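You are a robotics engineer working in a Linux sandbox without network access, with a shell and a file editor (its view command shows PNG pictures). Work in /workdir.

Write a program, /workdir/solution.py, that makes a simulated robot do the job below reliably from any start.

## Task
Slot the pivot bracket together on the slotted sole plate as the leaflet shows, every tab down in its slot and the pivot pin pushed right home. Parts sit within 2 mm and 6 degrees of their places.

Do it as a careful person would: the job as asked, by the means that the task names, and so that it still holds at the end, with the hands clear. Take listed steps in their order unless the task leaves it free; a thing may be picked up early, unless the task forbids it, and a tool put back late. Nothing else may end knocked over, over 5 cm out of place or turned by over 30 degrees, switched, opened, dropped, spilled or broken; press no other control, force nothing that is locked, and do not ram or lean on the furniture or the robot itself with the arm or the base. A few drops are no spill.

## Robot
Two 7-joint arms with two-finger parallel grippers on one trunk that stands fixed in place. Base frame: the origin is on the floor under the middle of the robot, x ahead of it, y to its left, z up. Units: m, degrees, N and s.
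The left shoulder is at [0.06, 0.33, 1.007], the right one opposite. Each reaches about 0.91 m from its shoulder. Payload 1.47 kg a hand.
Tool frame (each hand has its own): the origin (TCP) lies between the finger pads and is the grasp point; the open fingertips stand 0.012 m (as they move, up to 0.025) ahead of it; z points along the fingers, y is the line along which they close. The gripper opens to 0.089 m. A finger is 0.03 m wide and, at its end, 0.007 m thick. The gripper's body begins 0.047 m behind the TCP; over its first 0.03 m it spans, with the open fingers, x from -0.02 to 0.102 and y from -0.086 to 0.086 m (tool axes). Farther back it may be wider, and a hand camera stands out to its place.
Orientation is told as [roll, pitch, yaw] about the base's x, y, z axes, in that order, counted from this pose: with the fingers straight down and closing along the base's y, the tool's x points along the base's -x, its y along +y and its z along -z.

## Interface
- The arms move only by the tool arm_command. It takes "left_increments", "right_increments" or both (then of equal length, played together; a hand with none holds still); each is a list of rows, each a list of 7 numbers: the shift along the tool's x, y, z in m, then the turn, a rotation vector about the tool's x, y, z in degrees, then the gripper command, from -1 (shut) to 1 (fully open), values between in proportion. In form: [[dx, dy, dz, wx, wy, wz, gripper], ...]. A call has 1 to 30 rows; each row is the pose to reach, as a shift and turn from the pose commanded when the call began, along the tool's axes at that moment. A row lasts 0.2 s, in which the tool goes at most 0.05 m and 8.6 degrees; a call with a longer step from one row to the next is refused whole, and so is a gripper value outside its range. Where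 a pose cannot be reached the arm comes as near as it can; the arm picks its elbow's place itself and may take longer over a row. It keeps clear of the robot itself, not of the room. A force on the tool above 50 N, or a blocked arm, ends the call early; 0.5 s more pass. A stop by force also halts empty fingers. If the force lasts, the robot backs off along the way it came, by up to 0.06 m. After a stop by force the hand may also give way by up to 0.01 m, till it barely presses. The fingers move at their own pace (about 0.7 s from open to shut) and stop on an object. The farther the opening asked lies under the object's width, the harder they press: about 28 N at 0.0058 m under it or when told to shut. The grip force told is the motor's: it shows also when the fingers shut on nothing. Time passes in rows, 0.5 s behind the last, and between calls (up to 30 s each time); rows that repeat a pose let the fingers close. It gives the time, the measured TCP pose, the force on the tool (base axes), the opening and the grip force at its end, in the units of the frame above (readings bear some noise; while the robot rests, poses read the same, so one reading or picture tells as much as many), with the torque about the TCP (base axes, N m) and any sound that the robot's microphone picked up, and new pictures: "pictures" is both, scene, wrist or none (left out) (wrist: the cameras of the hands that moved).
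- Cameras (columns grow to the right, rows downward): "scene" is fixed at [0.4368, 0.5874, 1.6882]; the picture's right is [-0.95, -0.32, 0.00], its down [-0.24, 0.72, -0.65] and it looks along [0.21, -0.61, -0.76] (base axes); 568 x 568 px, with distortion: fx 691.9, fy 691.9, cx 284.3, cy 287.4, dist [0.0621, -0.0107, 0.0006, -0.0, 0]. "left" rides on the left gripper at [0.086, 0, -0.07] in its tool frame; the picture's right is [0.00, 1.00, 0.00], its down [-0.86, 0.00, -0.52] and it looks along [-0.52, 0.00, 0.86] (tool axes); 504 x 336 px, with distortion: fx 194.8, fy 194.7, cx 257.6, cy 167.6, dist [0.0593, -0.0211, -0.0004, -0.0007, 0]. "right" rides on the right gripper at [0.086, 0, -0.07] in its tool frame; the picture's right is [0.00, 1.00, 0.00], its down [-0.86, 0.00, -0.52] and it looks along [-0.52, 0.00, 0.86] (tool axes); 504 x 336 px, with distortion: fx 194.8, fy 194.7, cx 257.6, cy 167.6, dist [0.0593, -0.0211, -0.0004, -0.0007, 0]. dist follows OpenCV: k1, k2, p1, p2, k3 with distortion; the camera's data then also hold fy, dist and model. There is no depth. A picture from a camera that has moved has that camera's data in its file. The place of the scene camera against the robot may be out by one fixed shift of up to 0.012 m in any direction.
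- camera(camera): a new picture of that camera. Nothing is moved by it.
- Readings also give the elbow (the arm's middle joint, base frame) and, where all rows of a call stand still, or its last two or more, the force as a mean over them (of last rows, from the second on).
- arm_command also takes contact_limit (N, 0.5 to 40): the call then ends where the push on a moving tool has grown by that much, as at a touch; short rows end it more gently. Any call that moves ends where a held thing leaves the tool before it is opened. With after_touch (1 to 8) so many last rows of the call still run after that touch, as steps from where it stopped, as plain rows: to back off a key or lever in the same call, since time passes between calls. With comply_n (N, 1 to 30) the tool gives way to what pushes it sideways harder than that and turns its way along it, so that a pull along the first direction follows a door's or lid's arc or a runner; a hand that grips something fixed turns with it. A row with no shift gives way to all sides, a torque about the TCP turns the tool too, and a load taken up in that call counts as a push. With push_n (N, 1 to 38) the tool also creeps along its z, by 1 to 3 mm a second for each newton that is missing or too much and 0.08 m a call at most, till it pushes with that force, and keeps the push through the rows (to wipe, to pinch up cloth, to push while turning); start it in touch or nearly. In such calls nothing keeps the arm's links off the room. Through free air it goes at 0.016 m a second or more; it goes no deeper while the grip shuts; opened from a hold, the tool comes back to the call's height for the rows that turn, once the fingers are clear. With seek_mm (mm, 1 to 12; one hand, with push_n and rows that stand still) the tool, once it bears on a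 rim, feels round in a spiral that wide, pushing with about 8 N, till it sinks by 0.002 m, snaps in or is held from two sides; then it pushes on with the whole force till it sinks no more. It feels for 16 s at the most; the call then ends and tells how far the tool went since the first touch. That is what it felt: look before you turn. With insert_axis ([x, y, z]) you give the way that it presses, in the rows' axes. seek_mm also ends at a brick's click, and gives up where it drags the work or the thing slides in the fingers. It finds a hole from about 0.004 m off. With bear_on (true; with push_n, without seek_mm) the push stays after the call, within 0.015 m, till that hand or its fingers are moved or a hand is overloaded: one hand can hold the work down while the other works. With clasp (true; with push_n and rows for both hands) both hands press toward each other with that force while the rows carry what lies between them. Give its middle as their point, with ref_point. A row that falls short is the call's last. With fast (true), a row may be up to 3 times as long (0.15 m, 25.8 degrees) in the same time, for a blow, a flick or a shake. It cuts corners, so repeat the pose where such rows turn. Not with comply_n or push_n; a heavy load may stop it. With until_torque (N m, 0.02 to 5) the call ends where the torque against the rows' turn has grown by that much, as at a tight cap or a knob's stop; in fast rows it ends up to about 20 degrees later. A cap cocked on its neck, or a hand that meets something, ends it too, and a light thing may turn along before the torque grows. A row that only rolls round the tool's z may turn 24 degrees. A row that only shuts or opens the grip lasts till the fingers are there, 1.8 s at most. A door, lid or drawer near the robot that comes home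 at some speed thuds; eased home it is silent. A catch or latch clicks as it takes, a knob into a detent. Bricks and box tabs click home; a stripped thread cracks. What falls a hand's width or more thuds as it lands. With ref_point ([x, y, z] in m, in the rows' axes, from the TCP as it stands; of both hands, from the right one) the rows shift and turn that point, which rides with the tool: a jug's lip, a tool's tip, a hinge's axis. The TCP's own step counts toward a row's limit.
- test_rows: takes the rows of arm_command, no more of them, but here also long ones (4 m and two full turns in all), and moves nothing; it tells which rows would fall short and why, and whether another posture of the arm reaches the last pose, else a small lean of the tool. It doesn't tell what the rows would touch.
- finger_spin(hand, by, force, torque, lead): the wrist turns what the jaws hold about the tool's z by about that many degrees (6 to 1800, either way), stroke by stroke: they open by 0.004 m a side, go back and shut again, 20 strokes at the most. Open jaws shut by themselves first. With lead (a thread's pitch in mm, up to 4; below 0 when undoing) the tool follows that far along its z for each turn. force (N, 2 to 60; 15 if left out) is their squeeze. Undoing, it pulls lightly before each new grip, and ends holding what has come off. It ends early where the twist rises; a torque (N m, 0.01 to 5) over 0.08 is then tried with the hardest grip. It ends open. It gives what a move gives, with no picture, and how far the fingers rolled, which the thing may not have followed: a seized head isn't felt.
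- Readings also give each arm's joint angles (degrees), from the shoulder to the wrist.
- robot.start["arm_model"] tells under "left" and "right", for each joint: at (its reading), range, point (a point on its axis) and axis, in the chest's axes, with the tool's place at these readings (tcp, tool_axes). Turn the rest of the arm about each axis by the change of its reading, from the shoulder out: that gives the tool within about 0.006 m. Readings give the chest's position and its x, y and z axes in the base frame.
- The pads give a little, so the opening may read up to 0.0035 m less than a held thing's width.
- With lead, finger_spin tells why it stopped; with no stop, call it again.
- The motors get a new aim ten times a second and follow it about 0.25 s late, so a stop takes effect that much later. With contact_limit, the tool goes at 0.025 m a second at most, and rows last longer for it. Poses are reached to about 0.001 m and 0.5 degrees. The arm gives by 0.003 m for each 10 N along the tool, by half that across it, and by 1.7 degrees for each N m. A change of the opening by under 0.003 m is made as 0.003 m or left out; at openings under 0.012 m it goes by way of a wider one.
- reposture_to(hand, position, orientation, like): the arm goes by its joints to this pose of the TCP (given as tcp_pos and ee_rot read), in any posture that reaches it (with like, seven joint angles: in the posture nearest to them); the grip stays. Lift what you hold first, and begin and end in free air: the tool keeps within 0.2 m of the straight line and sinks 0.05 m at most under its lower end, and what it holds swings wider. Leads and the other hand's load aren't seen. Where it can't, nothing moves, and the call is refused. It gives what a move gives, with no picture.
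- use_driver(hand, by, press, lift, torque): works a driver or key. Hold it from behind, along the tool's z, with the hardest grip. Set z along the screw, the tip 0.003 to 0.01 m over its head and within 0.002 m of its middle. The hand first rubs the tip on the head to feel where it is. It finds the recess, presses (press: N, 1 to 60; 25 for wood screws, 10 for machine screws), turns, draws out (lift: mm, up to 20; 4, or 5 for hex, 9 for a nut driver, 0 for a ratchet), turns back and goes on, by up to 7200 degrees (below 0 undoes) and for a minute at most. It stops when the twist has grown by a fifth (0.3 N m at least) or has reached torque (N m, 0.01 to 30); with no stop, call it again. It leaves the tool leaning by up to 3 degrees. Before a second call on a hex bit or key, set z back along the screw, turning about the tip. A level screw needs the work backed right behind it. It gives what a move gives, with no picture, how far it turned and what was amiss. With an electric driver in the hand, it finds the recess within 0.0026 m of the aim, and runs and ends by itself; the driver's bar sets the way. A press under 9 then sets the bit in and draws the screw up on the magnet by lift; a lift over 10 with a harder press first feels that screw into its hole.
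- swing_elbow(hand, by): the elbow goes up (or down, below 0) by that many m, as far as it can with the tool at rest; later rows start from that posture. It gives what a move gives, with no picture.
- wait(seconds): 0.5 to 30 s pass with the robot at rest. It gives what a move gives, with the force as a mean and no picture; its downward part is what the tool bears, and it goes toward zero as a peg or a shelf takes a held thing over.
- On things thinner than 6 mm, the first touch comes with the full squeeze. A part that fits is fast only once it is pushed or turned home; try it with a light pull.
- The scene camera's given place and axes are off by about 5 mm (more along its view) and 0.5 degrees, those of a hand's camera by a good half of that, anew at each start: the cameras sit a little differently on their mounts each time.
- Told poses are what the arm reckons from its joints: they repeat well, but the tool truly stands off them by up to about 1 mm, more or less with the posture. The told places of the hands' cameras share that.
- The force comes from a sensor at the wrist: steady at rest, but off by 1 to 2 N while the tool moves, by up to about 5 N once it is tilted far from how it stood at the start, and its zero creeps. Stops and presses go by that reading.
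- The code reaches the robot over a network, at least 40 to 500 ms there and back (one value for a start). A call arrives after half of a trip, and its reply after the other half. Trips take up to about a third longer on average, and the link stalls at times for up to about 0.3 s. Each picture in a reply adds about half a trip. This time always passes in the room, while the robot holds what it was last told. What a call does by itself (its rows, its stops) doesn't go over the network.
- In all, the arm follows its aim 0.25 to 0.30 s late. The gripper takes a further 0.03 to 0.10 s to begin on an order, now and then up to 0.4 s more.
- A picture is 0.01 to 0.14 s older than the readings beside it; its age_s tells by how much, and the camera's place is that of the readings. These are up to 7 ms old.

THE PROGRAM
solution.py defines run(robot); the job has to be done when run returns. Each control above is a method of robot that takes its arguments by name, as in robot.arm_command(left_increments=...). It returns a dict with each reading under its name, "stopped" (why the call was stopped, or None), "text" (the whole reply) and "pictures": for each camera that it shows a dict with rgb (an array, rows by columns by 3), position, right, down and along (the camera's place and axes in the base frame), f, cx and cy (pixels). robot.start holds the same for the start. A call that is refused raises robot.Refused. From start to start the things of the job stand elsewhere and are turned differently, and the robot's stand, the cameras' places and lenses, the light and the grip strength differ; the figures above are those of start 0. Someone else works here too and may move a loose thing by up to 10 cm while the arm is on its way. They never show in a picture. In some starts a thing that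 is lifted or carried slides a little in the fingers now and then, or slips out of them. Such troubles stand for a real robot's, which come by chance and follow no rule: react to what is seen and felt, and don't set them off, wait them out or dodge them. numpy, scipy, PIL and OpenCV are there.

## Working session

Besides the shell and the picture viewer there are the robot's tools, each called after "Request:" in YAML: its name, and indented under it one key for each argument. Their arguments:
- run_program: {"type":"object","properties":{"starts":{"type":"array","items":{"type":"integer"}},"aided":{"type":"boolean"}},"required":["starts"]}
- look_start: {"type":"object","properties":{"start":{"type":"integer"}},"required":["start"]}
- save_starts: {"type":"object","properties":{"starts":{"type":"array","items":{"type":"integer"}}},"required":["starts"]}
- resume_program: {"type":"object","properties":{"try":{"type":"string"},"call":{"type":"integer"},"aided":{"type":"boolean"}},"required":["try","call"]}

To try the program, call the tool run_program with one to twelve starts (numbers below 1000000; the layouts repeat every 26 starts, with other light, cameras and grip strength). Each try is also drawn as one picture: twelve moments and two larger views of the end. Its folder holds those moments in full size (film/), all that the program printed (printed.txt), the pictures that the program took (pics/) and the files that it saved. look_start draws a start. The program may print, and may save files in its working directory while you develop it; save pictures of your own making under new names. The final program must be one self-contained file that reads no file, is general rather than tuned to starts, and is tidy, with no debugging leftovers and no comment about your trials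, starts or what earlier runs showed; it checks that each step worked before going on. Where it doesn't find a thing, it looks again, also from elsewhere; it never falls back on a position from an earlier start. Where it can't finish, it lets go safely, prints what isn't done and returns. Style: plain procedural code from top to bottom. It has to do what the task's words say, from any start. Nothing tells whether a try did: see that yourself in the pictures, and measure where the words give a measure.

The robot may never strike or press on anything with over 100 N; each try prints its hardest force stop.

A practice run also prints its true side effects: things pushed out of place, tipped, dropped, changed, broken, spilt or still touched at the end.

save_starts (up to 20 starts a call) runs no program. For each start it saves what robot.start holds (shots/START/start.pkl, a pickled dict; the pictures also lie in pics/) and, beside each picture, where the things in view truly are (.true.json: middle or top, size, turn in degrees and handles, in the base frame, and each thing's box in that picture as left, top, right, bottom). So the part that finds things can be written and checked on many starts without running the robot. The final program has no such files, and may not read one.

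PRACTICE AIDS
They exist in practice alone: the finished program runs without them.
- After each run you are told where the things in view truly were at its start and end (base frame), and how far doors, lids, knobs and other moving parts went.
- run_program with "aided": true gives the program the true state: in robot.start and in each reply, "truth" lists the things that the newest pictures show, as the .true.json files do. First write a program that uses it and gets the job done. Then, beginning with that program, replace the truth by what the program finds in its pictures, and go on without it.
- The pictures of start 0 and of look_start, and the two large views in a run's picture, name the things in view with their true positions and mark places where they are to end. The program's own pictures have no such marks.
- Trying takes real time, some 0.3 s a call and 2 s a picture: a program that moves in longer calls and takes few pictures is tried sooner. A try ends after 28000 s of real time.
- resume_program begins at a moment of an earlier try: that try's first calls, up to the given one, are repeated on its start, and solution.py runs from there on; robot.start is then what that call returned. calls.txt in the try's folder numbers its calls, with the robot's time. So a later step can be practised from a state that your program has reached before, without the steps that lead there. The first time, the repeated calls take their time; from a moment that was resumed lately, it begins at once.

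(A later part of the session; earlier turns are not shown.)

```bash
cd /workdir && cat src/f_plan.py src/y_main.py
```

```text
# ---------------------------------------------------------------- choosing a hold

PLAY = 0.012    # by which the fingers stand wider than the part that they come to or leave
# How far each part is lifted out of its rack, and how far short of its seat it is brought before it is felt in.
LIFTS = {"boss": 0.016, "long rib": 0.026, "cross rib": 0.026, "deck": 0.018, "cheek": 0.038, "pin": 0.026}
STANDOFFS = {"boss": 0.018, "long rib": 0.02, "cross rib": 0.055, "deck": 0.02, "cheek": 0.065, "pin": 0.074}


def make_hold(tips, width, cost, tilt=0, along=0):
    """A hold from the pose of the fingertips in the part's frame; the tool leans by the tilt in the plane of its pads."""
    return dict(tool=tips @ turn(Y, tilt) @ shift(along * MM, 0, -finger_tip(width * MM)), width=width * MM, cost=cost)


def usual_holds(name):
    most = {"boss": 50, "long rib": 30, "cross rib": 10, "deck": 15, "cheek": 35, "pin": 15}[name]
    for tilt in range(0, most + 1, 5):
        sin, tan = np.sin(tilt * DEG), np.tan(tilt * DEG)
        x, z, along, width = {"boss": (0, 2.5 + (15 - tilt / 5) * sin, tilt / 5, 24),
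                              "long rib": (12 * tan, 14 + 15 * sin, 0, 5),
                              "cross rib": (10 * tan, 19 + 15 * sin, 0, 5),
                              "deck": (0, -12 - 5 * sin, 0, 60),
                              "cheek": (14 * tan, 14 + 15 * sin, 0, 5),
                              "pin": (18.5, -14, 0, 24)}[name]
        yield make_hold(at_mm(x, 0, z, 180 * (name == "pin")) @ DOWN, width, (tilt / 25) ** 2, tilt, along)


def spare_holds(name):
    """Holds for a part that lies astray: off its middle, less deep, from another side, or by the edges of one that lies flat."""
    face_on = turn(X, 90)
    for tilt in (0, 15, -15, 30, -30):
        corner, cost = -15 * np.sign(tilt), (tilt / 20) ** 2
        if name in ("long rib", "cross rib"):
            for x, over in itertools.product((0, 42, -42), (0, 180)) if abs(tilt) < 30 else ():
                tips = at_mm(x, 0, 20) @ turn(X, over) @ at_mm(0, 0, 15 * abs(np.sin(tilt * DEG)) - 6) @ DOWN
                yield make_hold(tips, 5, cost + 0.5 + abs(x) / 40 + over / 180, tilt)
        if name == "cheek":
            for z, side in itertools.product((16, -28), (75, -75)):
                yield make_hold(at_mm(0, 0, z) @ turn(Y, side + tilt) @ DOWN, 5, 1.5)
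        if name == "deck":
            for x, z in itertools.product((0, 30, -30), (-4, 0.8)):
                yield make_hold(at_mm(x, 0, z) @ DOWN, 60, cost + 1 + abs(x) / 20 + z / 5, tilt, -corner)
        if name == "pin":
            for yaw in (180, 0):
                yield make_hold(at_mm(18.5, 0, -9 + 15 * abs(np.sin(tilt * DEG)), yaw) @ DOWN, 24, cost + 1.5 - yaw / 180, tilt)
        edges = {"long rib": [(0, 20, 0, 40), (39, 20, 0, 50), (-39, 20, 0, 50)], "cross rib": [(0, 20, 0, 40)],
                 "cheek": [(0, 12, 90, 52), (0, -18, 90, 30)]}.get(name, ())
        for (x, z, yaw, width), flip, depth in itertools.product(edges, (0, 180), (7, 1.7)):
            tips = at_mm(x, depth, z) @ face_on @ turn(Z, yaw + flip) @ DOWN
            yield make_hold(tips, width, cost + 1 + abs(x) / 7 + (z < 0) / 2 - depth / 7, tilt, -corner)


def cramped_holds(tilt):
    """Holds in fine steps for a boss with this tilt that is far off or close to other things."""
    middle, on_end = shift(MIDDLES["boss"]) @ turn(Y, -tilt), tilt in (0, 180)
    grips = [(0, yaw, 24) for yaw in ((0, 5, 10) if on_end else (0, 180))] + [(-2.5, 90, 20), (-2.5, 270, 20)] * (tilt == 90)
    leans = (-20, -10, *np.arange(0, 20, 2.5 if on_end else 10), *range(20, 61, 10))
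    for lean, along, depth, (x, yaw, width) in itertools.product(leans, (0, 9, -9), (4.5, 0.5) if on_end else (8, 3), grips):
        rise = (15 - along * np.sign(lean)) * abs(np.sin(lean * DEG))
        if along * lean >= 0 and (on_end or rise < depth + 2):
            cost = (lean / 40) ** 2 + abs(along) / 12 + (8 - depth) / 10
            yield make_hold(middle @ at_mm(x, 0, rise - depth, yaw) @ DOWN, width, cost, lean, along)


def holds(part):
    return [*usual_holds(part["name"]), *(spare_holds(part["name"]) if part["astray"] else ())]


def before_seat(name, goal, distance):
    """The part's pose so far short of its goal: the pin goes in along its axis, all else from above."""
    return goal @ shift(distance * (X if name == "pin" else Z))


def room_cost(tool, opening, things):
    """How tight it is for the hand to come to this pose; infinite where it would touch something."""
    points = carry(tool, hand_points(opening))
    room = fence_room(points)
    for back in (0, 0.015, 0.03, 0.05):
        room = min(room, clearance(points + back * way_up(tool), things, 0.008))
        if room < 0.0012:
            return np.inf
    return 2 * max(0, 1 - room / 0.006) ** 2


def cheapest(hand, poses, hold, way_out, things, since=None):
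    """Of these poses of a part, the one in which the hand holds it most easily: (cost, pose).

    since: the tool pose from which the hand comes, without its wrist flipping over.
    """
    tools = [pose @ hold["tool"] for pose in poses]
    costs = [arm_cost(hand, [tool, way_out(pose) @ hold["tool"]]) if tilt_of(tool) > 118 else np.inf
             for pose, tool in zip(poses, tools)]
    best = (np.inf, 0)
    for k in np.argsort(costs):
        if costs[k] < best[0] and (since is None or tilt_of(since) > 160
                                   or all(wrist_and_elbow(hand, tool)[0] > 6 for tool in swing(hand, since, tools[k], 0))):
            best = min(best, (costs[k] + room_cost(tools[k], hold["width"] + PLAY, things), k))
    return best[0], poses[best[1]]


def best_pick(hand, part, hold, poses=None, since=None):
    """(cost, pose of the part) for taking it with this hold; a hold that has failed more than once costs more."""
    cost, pose = cheapest(hand, poses or twins(part["name"], part["pose"]), hold,
                          lambda pose: raised(pose, LIFTS[part["name"]]), others_than(part), since)
    failures = sum(tried == hand and np.less(apart(tool, hold["tool"]), (0.01, 12)).all() for tried, tool in part["tries"])
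    return cost + 2 * max(0, failures - 1), pose


def best_goal(hand, part, hold, goals, since=None):
    name = part["name"]
    return cheapest(hand, [twin for goal in goals for twin in twins(name, goal)], hold,
                    lambda pose: before_seat(name, pose, STANDOFFS[name]), others_than(part), since)


def ways_to(part, goals, choices=None):
    """For each goal, the easiest way to bring the part there with one hand, or None."""
    best = [None] * len(goals)
    for hold, hand in itertools.product(sorted(choices or holds(part), key=lambda hold: hold["cost"]), HANDS):
        bounds = np.array([way["cost"] if way else np.inf for way in best])
        if (hold["cost"] < bounds).any():
            cost, pose = best_pick(hand, part, hold)
            cost += hold["cost"]
            for n in np.flatnonzero(cost < bounds):
                last, goal = best_goal(hand, part, hold, [goals[n]], pose @ hold["tool"])
                if cost + last < bounds[n]:
                    best[n] = dict(cost=cost + last, part=part, hand=hand, hold=hold, pose=pose, goal=goal)
    return [way and dict(way, cost=way["cost"] + 3 * apart(way["pose"], way["goal"])[0]) for way in best]


def easiest(ways):
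    return min(filter(None, ways), key=lambda way: way["cost"], default=None)


def shared_ways(parts, goals):
    """Ways (or None) that share the goals out, so that no part is left with too hard a one."""
    ways = [ways_to(part, goals) for part in parts]
    costs = np.reshape([[way["cost"] ** 2 if way else 1e4 for way in row] for row in ways], (len(parts), len(goals)))
    return [ways[row][col] for row, col in zip(*linear_sum_assignment(costs))]


def hands_apart(give, take):
    """Whether one hand can come to its hold on a part, and the other then leave its own, without touching."""
    giver, taker = (carry(hold["tool"], hand_points(hold["width"] + PLAY)) for hold in (give, take))
    ways = [-take["tool"][:3, 2], give["tool"][:3, 2]]
    tree = cKDTree(giver)
    return all(tree.query(taker[::2] + back * way, distance_upper_bound=0.008)[0].min() > 0.008
               for way in ways for back in (0, 0.015, 0.03, 0.05))


def meeting_poses(giver, part, give, take):
    """(cost, pose of the part) for the places at which the hands can meet over the bench, leaning toward each other."""
    a, b = give["tool"][:3, 2], take["tool"][:3, 2]
    across, down = unit(a - b) * (1 if giver == "right" else -1), unit(a + b)
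    attitude = frame(np.array([Y, -Z, -X]).T @ np.array([across, down, np.cross(across, down)]))
    for aside, yaw, out, height in itertools.product((0, 0.1), (0, 25, -25), (0, 20), (0.08, 0.11, 0.14, 0.17)):
        pose = (shift(0.62, sole_pose()[1, 3] + aside, state["bench"] + height) @ turn(Z, yaw) @ turn(Y, -out)
                @ attitude @ shift(-MIDDLES[part["name"]]))
        yield 5 * height + sum(arm_cost(hand, [pose @ hold["tool"], pose @ hold["tool"] @ shift(0, 0, -0.08)])
                               for hand, hold in ((giver, give), (other_hand(giver), take))), pose


def is_open(name, goal):
    """Whether no loose part lies where one of this kind is to go."""
    strays = [(SHAPES[part["name"]], part["pose"]) for part in state["things"]
              if part["astray"] and part["known"] and part["seat"] is None and part["name"] != name]
    return all(distances(carry(before_seat(name, goal, back), outline(name)), strays, 0.004).min() > 0.003
               for back in np.arange(0, STANDOFFS[name] + 0.02, 0.01))


def relay_way(part, goals):
    """The easiest way to lift a part with one hand and to hand it to the other, which seats it; or None."""
    name, things, best = part["name"], others_than(part), None
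    picks = {hand: [(hold, *best_pick(hand, part, hold)) for hold in holds(part)] for hand in HANDS}
    puts = {hand: [(hold, *best_goal(hand, part, hold, goals)) for hold in holds(part)] for hand in HANDS}
    pairs = [(give["cost"] + first + take["cost"] + last, hand, give, pose, take, goal) for hand in HANDS
             for give, first, pose in picks[hand] for take, last, goal in puts[other_hand(hand)] if first + last < np.inf]
    for cost, hand, give, pose, take, goal in sorted(pairs, key=lambda pair: pair[0]):
        for twin in twins(name, np.eye(4)) if not best or cost + 0.4 < best["cost"] else ():
            turned = dict(take, tool=twin @ take["tool"])
            if not -0.75 < give["tool"][:3, 2] @ turned["tool"][:3, 2] < 0.6 or not hands_apart(give, turned):
                continue
            for more, meeting in sorted(meeting_poses(hand, part, give, turned), key=lambda entry: entry[0]):
                if cost + more < (best["cost"] if best else np.inf) and all(
                        clearance(carry(meeting @ hold["tool"], hand_points(hold["width"] + PLAY)), things) > 0.025
                        for hold in (give, turned)):
                    best = dict(cost=cost + more, part=part, hand=hand, hold=give, pose=pose, meeting=meeting,
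                                second=turned, goal=goal @ twin)
    return best


def free_spots(part, allowed=lambda spot: True, count=4):
    """The nearest spots on the bench with room to set the part down and to take it again."""
    others, room = others_than(part), 0.035 if part["name"] == "boss" else 0.045
    spots = [np.array([x, y, state["bench"]]) for x in np.arange(0.55, 0.76, 0.02)
             for y in sole_pose()[1, 3] + np.arange(-0.26, 0.27, 0.02)]
    spots.sort(key=lambda spot: np.linalg.norm(spot - part["pose"][:3, 3]) + 0.5 * spot[0])
    return list(itertools.islice((spot for spot in spots if allowed(spot) and spot[1] > state["side_fence"] + 0.12
                                  and distances(spot + np.outer([0.005, 0.02], Z), others, room).min() >= room), count))


def free_places(part, attitude):
    """The roomiest poses in which a part can be left on the bench when it is tilted like the attitude."""
    name, others = part["name"], others_than(part)
    places = [resting(name, spot, turn(Z, yaw) @ attitude) for spot in free_spots(part, count=60) for yaw in range(0, 360, 30)]
    points = [carry(place, outline(name)[::4]) for place in places]
    rooms = np.array([min(distances(placed, others, 0.035).min(), placed[:, 0].min() - 0.49) for placed in points])
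    return [places[k] for k in np.argsort(-rooms, kind="stable")[:18] if rooms[k] > 0.012]


def fetching_way(boss, allowed=lambda spot: True):
    """The easiest way to bring an upright boss to a free spot on the bench, or None."""
    goals = [resting_boss(spot, 0, 0) for spot in free_spots(boss, allowed)]
    return easiest(ways_to(boss, goals)) or easiest(ways_to(boss, goals, list(cramped_holds(0))))


def tipping_way(boss, new_tilt, spots, yaws=range(0, 360, 15)):
    """The easiest way to take a fallen boss and to set it on one of the spots with a new tilt, or None."""
    tilt, best = tilt_of(boss["pose"]), None
    poses = twins("boss", boss["pose"]) if tilt > 179 else [boss["pose"]]
    goals = [resting_boss(spot, yaw, new_tilt) for spot in spots for yaw in yaws]
    heights = np.array([carry(resting_boss(np.zeros(3), 0, either), MIDDLES["boss"])[2] for either in (tilt, new_tilt)])
    for lean, flip, hand in itertools.product(sorted(range(-55, 56, 5), key=abs), (0, 180), HANDS):
        leans = np.array([lean, lean - tilt + new_tilt])
        depth = min(0.007, *((heights - 0.0018 - 0.015 * np.abs(np.sin(leans * DEG))) / np.cos(leans * DEG)))
        cost = np.square(leans / 40).sum()
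        if not goals or np.abs(leans).max() > 55 or depth < -0.003 or best and cost > best["cost"]:
            continue
        hold = make_hold(shift(MIDDLES["boss"]) @ turn(Y, lean - tilt) @ turn(Z, flip) @ DOWN @ shift(0, 0, depth), 24, cost)
        first, pose = best_pick(hand, boss, hold, poses)
        if first < np.inf:
            last, goal = best_pick(hand, boss, hold, goals, pose @ hold["tool"])
            if cost + first + last < (best["cost"] if best else np.inf):
                best = dict(cost=cost + first + last, part=boss, hand=hand, hold=hold, pose=pose, goal=goal)
    return best


def standing_way(boss):
    """The next step in standing a fallen boss up, or None.

    One that is upside down is first tipped until it topples; one that cannot be tipped where it is, is first moved.
    """
    pose, tilt, spots = boss["pose"], round(tilt_of(boss["pose"])), free_spots(boss, count=30)
    new_tilts = [112] if tilt > 135 else [0] + [90] * (tilt != 90)
    for new_tilt in new_tilts:
        way = tipping_way(boss, new_tilt, spots[:4]) or tipping_way(boss, new_tilt, spots[4::4])
        if way:
            return way
    choices = [hold for hold in cramped_holds(tilt) if any(best_pick(hand, boss, hold)[0] < np.inf for hand in HANDS)]
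    for spot, yaw in itertools.product(spots if choices else (), (180, 150, 210, 120, 240)):
        goal = boss["pose"] = resting_boss(spot, yaw, tilt)
        onward = tipping_way(boss, new_tilts[0], spots[:4])
        boss["pose"] = pose
        way = onward and onward["cost"] < 7 and ways_to(boss, [goal], choices)[0]
        if way:
            return way
    return None


# ---------------------------------------------------------------- the job

def still_to_do():
    """The names of the parts that are not seated yet, one for each part, in the leaflet's order."""
    return [name for name, count in NEEDED.items()
            for _ in range(count - sum(part["seat"] is not None for part in things_named(name)))]


def put_back(hand):
    """Lifts the held part clear and sets it down where it came from, or else on a free spot."""
    move(hand, [within_reach(hand, raised(tool_pose(hand), 0.03))], step=0.01)
    measure_hold(hand, side_views(hand))
    part, in_hand = state["held"][hand]
    hold = dict(tool=inverse(in_hand), width=finger_gap(hand))
    cost, goal = best_pick(hand, part, hold, [part["pose"]])
    if cost == np.inf:
        goal = best_pick(hand, part, hold, free_places(part, held_pose(hand)))[1]
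    set_down(hand, goal, 0.005)
    lose(part)


def free_hands():
    """After a mishap: notes where a part was lost, draws the fingers clear and puts back what is still held."""
    for hand in list(filter(has_lost_hold, state["held"])):
        state["held"][hand][0]["pose"] = held_pose(hand)
        del state["held"][hand]
    for hand in HANDS:
        if (hand not in state["held"] or len(state["held"]) == 2) and tool_pose(hand)[2, 3] < state["bench"] + 0.22:
            if finger_gap(hand) > 0.002:
                let_go(hand)
            else:
                follow(hand, [within_reach(hand, backed_off(tool_pose(hand), 0.045))], step=0.015)
    for hand in list(state["held"]):
        park(other_hand(hand))
        put_back(hand)
    park(*HANDS)


def way_for_bosses():
    """The next move with a boss: stand one up, fetch one that cannot be seated from where it is, or seat one."""
    bosses = loose("boss")
    upright = [boss for boss in bosses if tilt_of(boss["pose"]) < 1]
    for boss in bosses:
        way = standing_way(boss) if tilt_of(boss["pose"]) >= 1 else None
        if way:
            return way
    goals = [goal for goal in (sole_pose() @ seat for seat in free_seats("boss")) if is_open("boss", goal)]
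    ways = shared_ways(upright, goals)
    for boss in upright:
        if not boss.get("fetched") and not any(way and way["part"] is boss for way in ways):
            boss["fetched"] = True
            way = fetching_way(boss)
            if way:
                return way
    return easiest(ways)


def way_for(name):
    """The next move with a rib, the deck, a cheek or the pin.

    One that lies astray comes first; if it cannot be seated from where it lies, it is laid on the open bench.
    """
    goals = [goal for goal in (sole_pose() @ seat for seat in free_seats(name)) if is_open(name, goal)]
    for part in loose(name):
        if part["astray"]:
            way = goals and (easiest(ways_to(part, goals)) or relay_way(part, goals))
            if not way and not part.get("fetched"):
                part["fetched"] = True
                way = easiest(ways_to(part, free_places(part, part["pose"])))
            return way
    return easiest(shared_ways(loose(name), goals)) or easiest(relay_way(part, goals) for part in loose(name) if goals)


def next_step():
    """Does the next thing toward the finished bracket; False where there is no way to go on."""
    to_do = still_to_do()
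    if not state["plate_near"] and all(tilt_of(boss["pose"]) < 1 for boss in loose("boss")):
        bring_plate_near()
        return True
    way = way_for_bosses() if to_do[0] == "boss" else way_for(to_do[0])
    for part in state["things"]:
        if not way and to_do[0] == "boss" != part["name"] and part["astray"] and part["seat"] is None:
            way = way_for(part["name"])
    if way:
        carry_out(way)
        state["work_in_doubt"] |= not still_to_do()
    return bool(way)


def find_lost(names):
    return all(find_again(part) for name in names for part in things_named(name) if not part["known"])


def doubt_places():
    """Where the next parts cannot be handled they may have been seen wrongly, so each is sought once more."""
    parts = [part for part in loose(still_to_do()[0]) if not part.get("doubted")]
    for part in parts:
        part.update(known=False, doubted=True)
    return bool(parts)


def build():
    """Seats one part after the other. After a mishap it frees the hands, looks again and goes on."""
    mishaps = handled = 0
    for _ in range(60):
        try:
            if handled < mishaps:
                free_hands()
                handled = mishaps
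            if not find_lost(list(NEEDED)[1:]):
                return
            if state["work_in_doubt"]:
                check_work()
            if not find_lost(NEEDED) or not still_to_do() or not next_step() and not doubt_places():
                return
        except (RuntimeError, state["robot"].Refused) as trouble:
            print("Looking again:", trouble)
            mishaps, state["work_in_doubt"] = mishaps + 1, True
            if mishaps > 10:
                return


def withdraw(hand):
    """Lowers what the hand may still hold until it is borne, lets go and takes the arm home."""
    if hand in state["held"] and not has_lost_hold(hand):
        follow(hand, [raised(tool_pose(hand), -0.15)], contact_limit=4)
    if hand in state["held"] or tool_pose(hand)[2, 3] < state["bench"] + 0.05:
        let_go(hand)
    park(hand)


def run(robot):
    begin(robot)
    for step in (survey, build):
        try:
            step()
        except (RuntimeError, robot.Refused) as trouble:
            print("Stopped:", trouble)
            break
    for hand in HANDS:
        try:
            withdraw(hand)
        except (RuntimeError, robot.Refused) as trouble:
            print("The %s arm did not get home: %s" % (hand, trouble))
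    print("Not seated: " + ", ".join(still_to_do()) if still_to_do() else "The bracket is together.")
```

```bash
cd /workdir && cat src/g_handle.py src/h_plate.py
```

```text
# ---------------------------------------------------------------- picking up and putting in

UNITS = np.array([MM, MM, MM, DEG, DEG, DEG])
RELIEF = np.array([2.6, 2.6, 2.6, 0.8, 0.8, 0.8])      # N for which the hand gives way by a mm, N m for a degree
BEARABLE = np.array([3.4, 3.4, 3.4, 0.5, 0.5, 0.5])    # N and N m that do not yet shift the sole plate
YIELDING = np.array([0, 0, 0, 0.3, 0.3, 0])            # the same for a part that lets its slots guide it
WHOLE_STEPS = np.array(list(itertools.product(range(-4, 5), repeat=3)))
# How far short of its seat each part meets its first slot, in mm.
RIMS = {"boss": 5, "long rib": 5, "cross rib": 40, "deck": 5, "cheek": 50, "pin": 65}
# The quick and the slow sweep that find a part's slots: which of its six freedoms, and by how many mm or degrees.
SWEEPS = {"boss": ((0, 1.3), (1, 1.3)), "long rib": ((1, 1), (5, 0.6)), "cross rib": ((1, 1), (5, 0.7)),
          "deck": ((1, 1), (5, 0.6)), "cheek": ((3, 1.3), (5, 1.2)), "pin": ((0, 1.5), (1, 1.5))}


def grip(hand, part, pose, hold):
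    """Brings the fingers round a part that has this pose and shuts them; the pads centre and square it."""
    grasp = pose @ hold["tool"]
    set_fingers({hand: hold["width"] + PLAY})
    move(hand, [backed_off(grasp, 0.035)])
    if follow(hand, [grasp], contact_limit=6) and apart(tool_pose(hand), grasp)[0] > 0.002:
        raise RuntimeError("the fingers met something on their way to the " + part["name"])
    set_fingers({hand: 0})
    if abs(finger_gap(hand) - hold["width"]) > 0.002:
        raise RuntimeError("the fingers missed the " + part["name"])
    off = untwist(inverse(tool_pose(hand)) @ grasp) * [1, 0, 1, 0, 1, 0]
    state["held"][hand], state["grip"][hand] = (part, twist(off) @ inverse(hold["tool"])), finger_gap(hand)


def take(way):
    """Goes over the part, makes sure that it is still there, and grips it."""
    part, hand, hold, pose = way["part"], way["hand"], way["hold"], way["pose"]
    name, things = part["name"], others_than()
    print("   == " + name, hand, np.round(pose[:3, 3], 3), "lean", round(180 - tilt_of(pose @ hold["tool"])), "w", hold["width"], "cost %.1f" % way["cost"], "to", np.round(way["goal"][:3, 3], 3))  # DBG
    park(*HANDS)
    for height in np.arange(0.05, 0.15, 0.01):
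        over = within_reach(hand, backed_off(pose @ hold["tool"], height))
        if clearance(carry(over, hand_points(FULL_OPENING)), things) > 0.008:
            break
    state["opening"][hand] = FULL_OPENING
    travel(hand, over)
    level = flat_pose(*pose[:3, 3], heading(pose))
    starts = [shift(0.003 * aside) @ level for aside in ([0 * X, X, -X, Y, -Y] if name == "boss" else [0 * X])]
    found = best_fit(moved(SHAPES[name], inverse(level) @ pose), starts, [look(hand)], (3, 3, 0.7, 0, 0, 2),
                     others_than(part), (4, 2.5, 1.5, 1.2))
    print("   part fit", name, round(found["match"], 2), found["count"], six(level, found["pose"]))  # DBG
    lose(part)
    if found["match"] < (0.35 if part["astray"] else 0.48):
        raise RuntimeError("the %s is not where it was" % name)
    part["pose"] = levelled(found["pose"], level[2, 3]) @ inverse(level) @ pose
    grip(hand, part, part["pose"], hold)


def let_go(hand):
    state["held"].pop(hand, None)
    set_fingers({hand: min(finger_gap(hand) + PLAY, FULL_OPENING)})
    move(hand, [within_reach(hand, backed_off(tool_pose(hand), 0.045))], step=0.015)


def wrench_on(hand):
    return np.array([state["reading"][hand + "_force"], state["reading"][hand + "_torque"]])


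def nudge(hand, point, axes, change):
    """Shifts and turns a point that rides with the tool by about so many mm and degrees along these axes.

    The arm moves by whole mm and half degrees along the base's axes, so the nearest such step is asked
    for; where staying put sideways is nearly as good, it stays put. Returns why it stopped early, or None.
    """
    tool, halves = tool_pose(hand), 2 * axes @ change[3:]
    spin = np.trunc(halves + 0.4 * np.sign(halves)) / 2 * DEG
    wanted, steps = change[:3] + np.cross(spin, tool[:3, 3] - point) @ axes / MM, WHOLE_STEPS @ axes
    step = WHOLE_STEPS[np.argmin(np.square(steps - wanted) @ [1, 1, 0.4] + 0.2 * np.hypot(*steps.T[:2]))]
    return send({hand: [twist(np.r_[tool[:3, 3] + step * MM, spin]) @ frame(tool[:3, :3])]})


def feel_in(hand, goal, way_out, tare, patience, drops_home=False):
    """Works the held part to its goal in short steps, led by the force; whether it got there.

    Poses are kept as offsets from the goal, in mm and degrees, with z along the way out. While the
    part sinks it gives way to what touches it; where it bears on a rim it is swept to and fro.
    A part that drops home by itself is there as soon as it has entered.
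    """
    part, in_hand = state["held"][hand]
    out, rim = way_out @ goal[:3, :3], RIMS[part["name"]]
    lean = twist(np.r_[0, 0, 0, unit(np.cross(Z, out)) * np.arccos(np.clip(out[2], -1, 1))])
    goal, in_hand = goal @ lean, in_hand @ lean
    quick, slow = np.zeros((2, 6))
    (first, quick[first]), (second, slow[second]) = SWEEPS[part["name"]]
    middle, level, stuck = np.zeros(6), np.inf, 0
    while True:
        pose = tool_pose(hand) @ in_hand
        now = untwist(inverse(goal) @ pose) / UNITS
        force, torque = wrench_on(hand) - tare
        push = np.ravel([force, torque + np.cross((tool_pose(hand) - pose)[:3, 3], force)] @ goal[:3, :3])
        level, stuck = (now[2], 0) if now[2] < level - 0.4 else (level, stuck + 1)
        print("      feel", stuck, np.round(now, 1), np.round(push[:3], 1), np.round(push[3:], 2))  # DBG
        deep, touched = now[2] < 2.3, np.linalg.norm(force) > 1.3
        if deep and drops_home:
            return True
        home = deep and stuck > 0 and push[2] > 4
        over = home or stuck > patience + 4 * deep or now[2] < -6
        wanted, limit = middle, BEARABLE
        if over:
            limit = 0
        elif stuck > 2 and not deep:
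            size, phase = min(0.7 + stuck / 50, 1.8), 2 * np.pi * (stuck - 2)
            wanted = middle + size * (quick * np.sin(phase / 13) + slow * np.sin(phase / 47))
        elif touched:
            limit = YIELDING
            guided = (YIELDING == 0) & ((quick + slow == 0) | (now[2] < rim - 1))
            middle[guided] = now[guided]
        change = np.clip(wanted - now, (push - limit) / RELIEF, (push + limit) / RELIEF)
        press = 0.5 if over else 5.5 if deep or stuck % 13 == 2 else 3.2
        wary = stuck or over or touched or now[2] < 9 or -3 < now[2] - rim < 4.5
        change[2] = (push[2] - press) / RELIEF[2] if wary else -3
        stopped = nudge(hand, pose[:3, 3], goal[:3, :3], change)
        if stopped:
            raise RuntimeError("the %s could not be put in (%s)" % (part["name"], stopped.split(";")[0]))
        if over:
            return home


def set_down(hand, goal, lift):
    """Carries the held part to a place on the bench or in its rack and leaves it there."""
    part, in_hand = state["held"][hand]
    carry_to(hand, raised(goal, LIFTS[part["name"]]) @ inverse(in_hand), lift)
    feel_in(hand, goal, Z, wrench_on(hand), 20, part["name"] != "boss")
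    part.update(pose=goal, known=part["name"] == "boss" and tilt_of(goal) < 1)
    let_go(hand)


def watch(watcher):
    """A picture by one hand's camera of what the other one holds."""
    view, hand = look(watcher), other_hand(watcher)
    mask_lumps(view, tool_pose(hand), gripper_lumps(finger_gap(hand)))
    return view


def watching_poses(watcher):
    """Poses from which this hand's camera sees the face of the part in the other hand, the best first."""
    hand = other_hand(watcher)
    pose, busy = held_pose(hand), cKDTree(carry(tool_pose(hand), moving_points(hand)))
    things, points, options = others_than(), hand_points(FULL_OPENING)[::3], []
    for distance, spin, out, aside, glance in itertools.product(
            (0.24, 0.3), (0, 50, -50, 100, -100), (10, 30, 50, 70), (0, 25, -25, 50, -50), (0, 28, -28)):
        camera = gaze(watcher, pose[:3, 3], distance, spin, out, aside) @ MOUNT @ turn(Y, glance)
        sight, tool = unit(pose[:3, 3] - camera[:3, 3]) @ pose[:3, :3], camera @ inverse(MOUNT)
        facing = np.hypot(*sight[:2]) if state["held"][hand][0]["name"] == "boss" else abs(sight[1])
        if facing > 0.35:
            options.append((arm_cost(watcher, [tool]) / 15 + distance + abs(glance) / 400 - min(facing, 0.65), tool))
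    for cost, tool in sorted(options, key=lambda option: option[0]):
        placed = carry(tool, points)
        if (cost < np.inf and fence_room(placed) > 0.05 and clearance(placed, things) > 0.02
                and all(busy.query(carry(on_way, points), distance_upper_bound=0.06)[0].min() > 0.06
                        for on_way in swing(watcher, tool, home_pose(watcher), 0)[::2])):
            yield tool


def side_views(hand):
    """A picture of the held part's face by the other hand's camera, if that hand has room."""
    watcher = other_hand(hand)
    state["opening"][watcher] = FULL_OPENING
    for tool in itertools.islice(watching_poses(watcher), 5):
        try:
            travel(watcher, tool)
        except (RuntimeError, state["robot"].Refused):
            park(watcher)
            continue
        view = watch(watcher)
        travel(watcher, home_pose(watcher))
        view["pose"] = sole_pose() @ inverse(fit_work([view])) @ view["pose"]
        return [view]
    return []


def measure_hold(hand, views):
    """Finds out from the hand's own picture and these views how the part sits in the fingers; whether it could be seen.

    The part may have slid down in them or pivoted between the pads.
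    """
    if not views:
        return False
    part, pads = state["held"][hand][0], tool_pose(hand) @ shift(0, 0, 0.015)
    at_pads, views, fits = inverse(pads) @ held_pose(hand), views + [look(hand)], []
    for tilts in ((0, 6, -6), [tilt for tilt in range(-70, 71, 10) if tilt]):
        starts = [backed_off(pads, -down) @ turn(Y, tilt) for down in (0, 0.005, 0.01) for tilt in tilts]
        fits.append(best_fit(moved(SHAPES[part["name"]], at_pads), starts, views, (6, 0.5, 6, 0.2, 6, 0.3), others_than()))
        if fits[-1]["match"] > 0.5 or part["name"] == "boss":
            break
    found = max(fits, key=lambda found: found["match"] * min(1, found["count"] / 100))
    print("  hold", part["name"], len(views), round(found["match"], 2), found["count"], six(held_pose(hand), found["pose"] @ at_pads))  # DBG
    seen = found["match"] > 0.4 and found["count"] > 30
    if seen:
        state["held"][hand] = (part, inverse(tool_pose(hand)) @ found["pose"] @ at_pads)
    return seen


def hand_over(way):
    """Holds the part up for the other hand, which takes it."""
    giver, taker, part = way["hand"], other_hand(way["hand"]), way["part"]
    carry_to(giver, way["meeting"] @ inverse(state["held"][giver][1]), LIFTS[part["name"]])
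    state["opening"][taker] = FULL_OPENING
    travel(taker, held_pose(giver) @ way["second"]["tool"] @ shift(0, 0, -0.08))
    if not measure_hold(giver, [watch(taker)]) or apart(held_pose(giver), way["meeting"])[1] > 15:
        raise RuntimeError("the %s has turned in the fingers" % part["name"])
    grip(taker, part, held_pose(giver), way["second"])
    let_go(giver)
    park(giver)


def line_up(hand, seat):
    """Looks at the held part and the plate together and sets the part just before its seat; gives the goal."""
    (part, in_hand), view = state["held"][hand], look(hand)
    name = part["name"]
    held = fit(SHAPES[name], held_pose(hand), [view], (3, 1, 3, 0.2, 3, 0.3), (6, 4, 2.5, 1.5, 1.2))
    print("   held fit", name, round(held["match"], 2), held["count"], six(held_pose(hand), held["pose"]))  # DBG
    in_hand = shift(0, (inverse(tool_pose(hand)) @ held["pose"] - in_hand)[1, 3], 0) @ in_hand
    state["held"][hand] = (part, in_hand)
    put_sole(levelled(fit_work([view]), sole_pose()[2, 3]))
    ready = before_seat(name, sole_pose() @ seat, STANDOFFS[name])
    distance, angle = apart(held_pose(hand), ready)
    if distance > 0.0015 or angle > 0.8:
        move(hand, [ready @ inverse(in_hand)], step=0.005)
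    return sole_pose() @ seat


def put_in(hand, goal):
    """Carries the held part to its seat, feels it home, lets go and checks that it sits."""
    part, in_hand = state["held"][hand]
    name, seat = part["name"], inverse(sole_pose()) @ goal
    way_out = (before_seat(name, goal, 1) - goal)[:3, 3]
    carry_to(hand, before_seat(name, goal, STANDOFFS[name]) @ inverse(in_hand), LIFTS[name])
    if state["work_in_doubt"]:
        raise RuntimeError("something was heard to fall")
    tare = wrench_on(hand)
    for attempt in range(3):
        if attempt or part["astray"] and name != "boss":
            measure_hold(hand, side_views(hand))
        goal = line_up(hand, seat)
        if feel_in(hand, goal, way_out, tare, 4, name == "boss"):
            break
        measure_hold(hand, side_views(hand))
        off = (held_pose(hand) - goal)[:3, 3]
        in_line = np.linalg.norm(np.cross(off, way_out)) < 0.0025 and apart(held_pose(hand), goal)[1] < 3
        if (in_line or attempt) and feel_in(hand, goal, way_out, tare, 60, name == "boss"):
            break
        move(hand, [shift(way_out * (STANDOFFS[name] - (held_pose(hand) - goal)[:3, 3] @ way_out)) @ tool_pose(hand)], 0.003)
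    else:
        raise RuntimeError("the %s would not go in" % name)
    print("   in", name, hand, attempt, six(goal, held_pose(hand)))  # DBG
    part.update(pose=goal, seat=seat, known=True)
    let_go(hand)
    check_seat(part, way_out, look(hand))


def carry_out(way):
    """Takes a part and brings it to its goal, which is its seat or else a spot on the bench."""
    part, hand = way["part"], way["hand"]
    part["tries"].append((hand, way["hold"]["tool"]))
    take(way)
    if "meeting" in way:
        hand_over(way)
        hand = other_hand(hand)
    if is_on_plate(way["goal"][:3, 3]):
        put_in(hand, way["goal"])
    else:
        set_down(hand, way["goal"], LIFTS[part["name"]])
    part["tries"].clear()


def check_seat(part, way_out, view):
    """A glance at the part that was just seated and at the bosses; any doubt calls for a look from all round."""
    slack = (4, 0.5, 0.5, 0.5, 2, 2) if part["name"] == "pin" else (0.5, 0.5, 4, 2, 2, 0.5)
    found = fit(SHAPES[part["name"]], part["pose"], [view], slack, (5, 3, 2, 1.5, 1.2), others_than(part))
    shares = [brass_share(view, boss["pose"], others_than(boss)) for boss in things_named("boss") if boss["seat"] is not None]
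    print("   seat fit", part["name"], round(found["match"], 2), found["count"], six(part["pose"], found["pose"]), [s if s is None else round(s, 2) for s in shares])  # DBG
    if (found["match"] < 0.45 or (found["pose"] - part["pose"])[:3, 3] @ way_out > 0.002
            or any(share is not None and share < 0.2 for share in shares)):
        state["work_in_doubt"] = True


# ---------------------------------------------------------------- drawing the plate within reach

PLATE_RIM = np.array([(x, y, z) for x in range(-110, 111, 10) for y in range(-70, 71, 10) for z in (-3, 14)
                      if abs(x) == 110 or abs(y) == 70]) * MM
FINGER_CORNER = DOWN @ turn(Y, 40) @ shift(0.015, 0, -finger_tip(0))


def pick_options(part):
    """(cost, hand, hold) for each way in which an arm reaches the part, easiest first."""
    name = part["name"]
    options = [(hold["cost"] + min(arm_cost(hand, [pose @ hold["tool"], raised(pose, LIFTS[name]) @ hold["tool"]])
                                   for pose in twins(name, part["pose"])), hand, hold["tool"])
               for hand in HANDS for hold in usual_holds(name)]
    return sorted((option for option in options if option[0] < np.inf), key=lambda option: option[0])


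def building_cost(sole, options):
    """How hard the arms would find it to fill the seats of a plate that lies so."""
    total = 0
    for name, parts in options.items():
        costs = np.full((len(parts), len(SEATS[name])), 50.0)
        for row, col in np.ndindex(costs.shape):
            for cost, hand, hold in parts[row]:
                for pose in twins(name, sole @ SEATS[name][col]) if cost < costs[row, col] else ():
                    tools = [pose @ hold, before_seat(name, pose, STANDOFFS[name]) @ hold]
                    costs[row, col] = min(costs[row, col], cost + 1.5 * arm_cost(hand, tools))
        total += costs[linear_sum_assignment(costs)].sum()
    return total


def in_the_way(route, point):
    """Whether a boss at this point would be touched by the plate."""
    return any(np.linalg.norm(np.maximum(np.abs(carry(inverse(pose), point)[:2]) - (0.11, 0.07), 0)) < 0.019 for pose in route)


def plate_routes():
    """Ways to slide the plate toward the robot, as lists of poses, the best first; staying put is one of them."""
    start, yaw = sole_pose()[:3, 3], heading(sole_pose())
    bosses = things_named("boss")
    fixed = others_than(*bosses, *things_named("sole"))
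    options = {name: [pick_options(part) for part in things_named(name)] for name in NEEDED if name != "boss"}
    routes = []
    for dx, dy, swing_by in itertools.product(np.arange(0, 0.6 - start[0], -0.02), np.arange(-0.03, 0.07, 0.03), (0, 20, -20)):
        route = [flat_pose(start[0] + dx * s, start[1] + dy * s, start[2], yaw + swing_by * s) for s in np.linspace(0, 1, 7)]
        effort = np.hypot(dx, dy) / 0.08 + abs(swing_by) / 40
        if effort > 0.01:
            rooms = [distances(carry(pose, PLATE_RIM), fixed, 0.03).min() for pose in route[::2]]
            if min(rooms) < min(0.012, rooms[0] - 0.001) or rooms[-1] < 0.02 or carry(route[-1], PLATE_RIM)[:, 0].min() < 0.51:
                continue
            effort += 0.5 + 0.7 * sum(in_the_way(route, boss["pose"][:3, 3]) for boss in bosses)
        routes.append((effort + building_cost(route[-1], options), route))
    return [route for _, route in sorted(routes, key=lambda entry: entry[0])]


def finger_paths(route):
    """Poses for both hands that draw the plate along the route by two of its corner holes, or None."""
    things = others_than(*things_named("sole"), *things_named("boss"))
    choices = {hand: [] for hand in HANDS}
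    for hand, seat in itertools.product(HANDS, SEATS["boss"]):
        holes = [(pose @ seat)[:3, 3] for pose in route]
        tools = [flat_pose(*hole, bearing(hand, hole)) @ FINGER_CORNER for hole in holes]
        if max(stretch(hand, tool) for tool in tools) < LONGEST_REACH - 0.02:
            choices[hand].append((3 * holes[0][0] + max(room_cost(raised(tool, 0.002), 0, things) for tool in tools[::3]), tools))
    points = hand_points(0)[::3]
    for left, right in sorted(itertools.product(*choices.values()), key=lambda pair: pair[0][0] + pair[1][0]):
        pairs = list(zip(left[1], right[1]))[::3]
        if left[0] + right[0] < np.inf and all(
                a[1, 3] - b[1, 3] > 0.07 and cKDTree(carry(a, points)).query(carry(b, points))[0].min() > 0.035 for a, b in pairs):
            return {"left": left[1], "right": right[1]}
    return None


def slide_plate(route, paths):
    park(*HANDS)
    for hand in HANDS:
        state["opening"][hand] = 0
        travel(hand, raised(paths[hand][0], 0.015))
        for _ in range(2):
            follow(hand, [raised(paths[hand][0], -0.009)], contact_limit=4)
            if tool_pose(hand)[2, 3] < paths[hand][0][2, 3] - 0.0012:
                break
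        else:
            raise RuntimeError("a fingertip did not find its hole in the sole plate")
    offsets = {hand: shift(tool_pose(hand)[:3, 3] - paths[hand][0][:3, 3] - 0.004 * Z) for hand in HANDS}
    stopped = send({hand: [offsets[hand] @ between(a, b, share) for a, b in zip(tools, tools[1:]) for share in (0.25, 0.5, 0.75, 1)]
                    for hand, tools in paths.items()})
    behind = np.mean([tool_pose(hand)[:2, 3] - (offsets[hand] @ paths[hand][-1])[:2, 3] for hand in HANDS], 0)
    put_sole(shift(*behind, 0) @ route[-1])
    send({hand: [raised(tool_pose(hand), up) for up in (0.01, 0.025, 0.05)] for hand in HANDS})
    if stopped:
        raise RuntimeError("the sole plate stuck")


def clearing_way(boss, route):
    """A way to stand a boss where the plate will not sweep, or None."""
    return fetching_way(boss, lambda spot: not any(in_the_way(route, spot + 0.012 * way) for way in (X, -X, Y, -Y)))


def bring_plate_near():
    """One step toward having the plate where the arms can build on it. It is slid while bare, as it may jolt."""
    for route in plate_routes()[:12]:
        if np.allclose(route[0], route[-1]):
            break
        paths = finger_paths(route)
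        ways = [clearing_way(boss, route) for boss in things_named("boss") if paths and in_the_way(route, boss["pose"][:3, 3])]
        if paths and all(ways):
            if ways:
                return carry_out(ways[0])
            slide_plate(route, paths)
            state["work_in_doubt"] = True
            break
    state["plate_near"] = True
```

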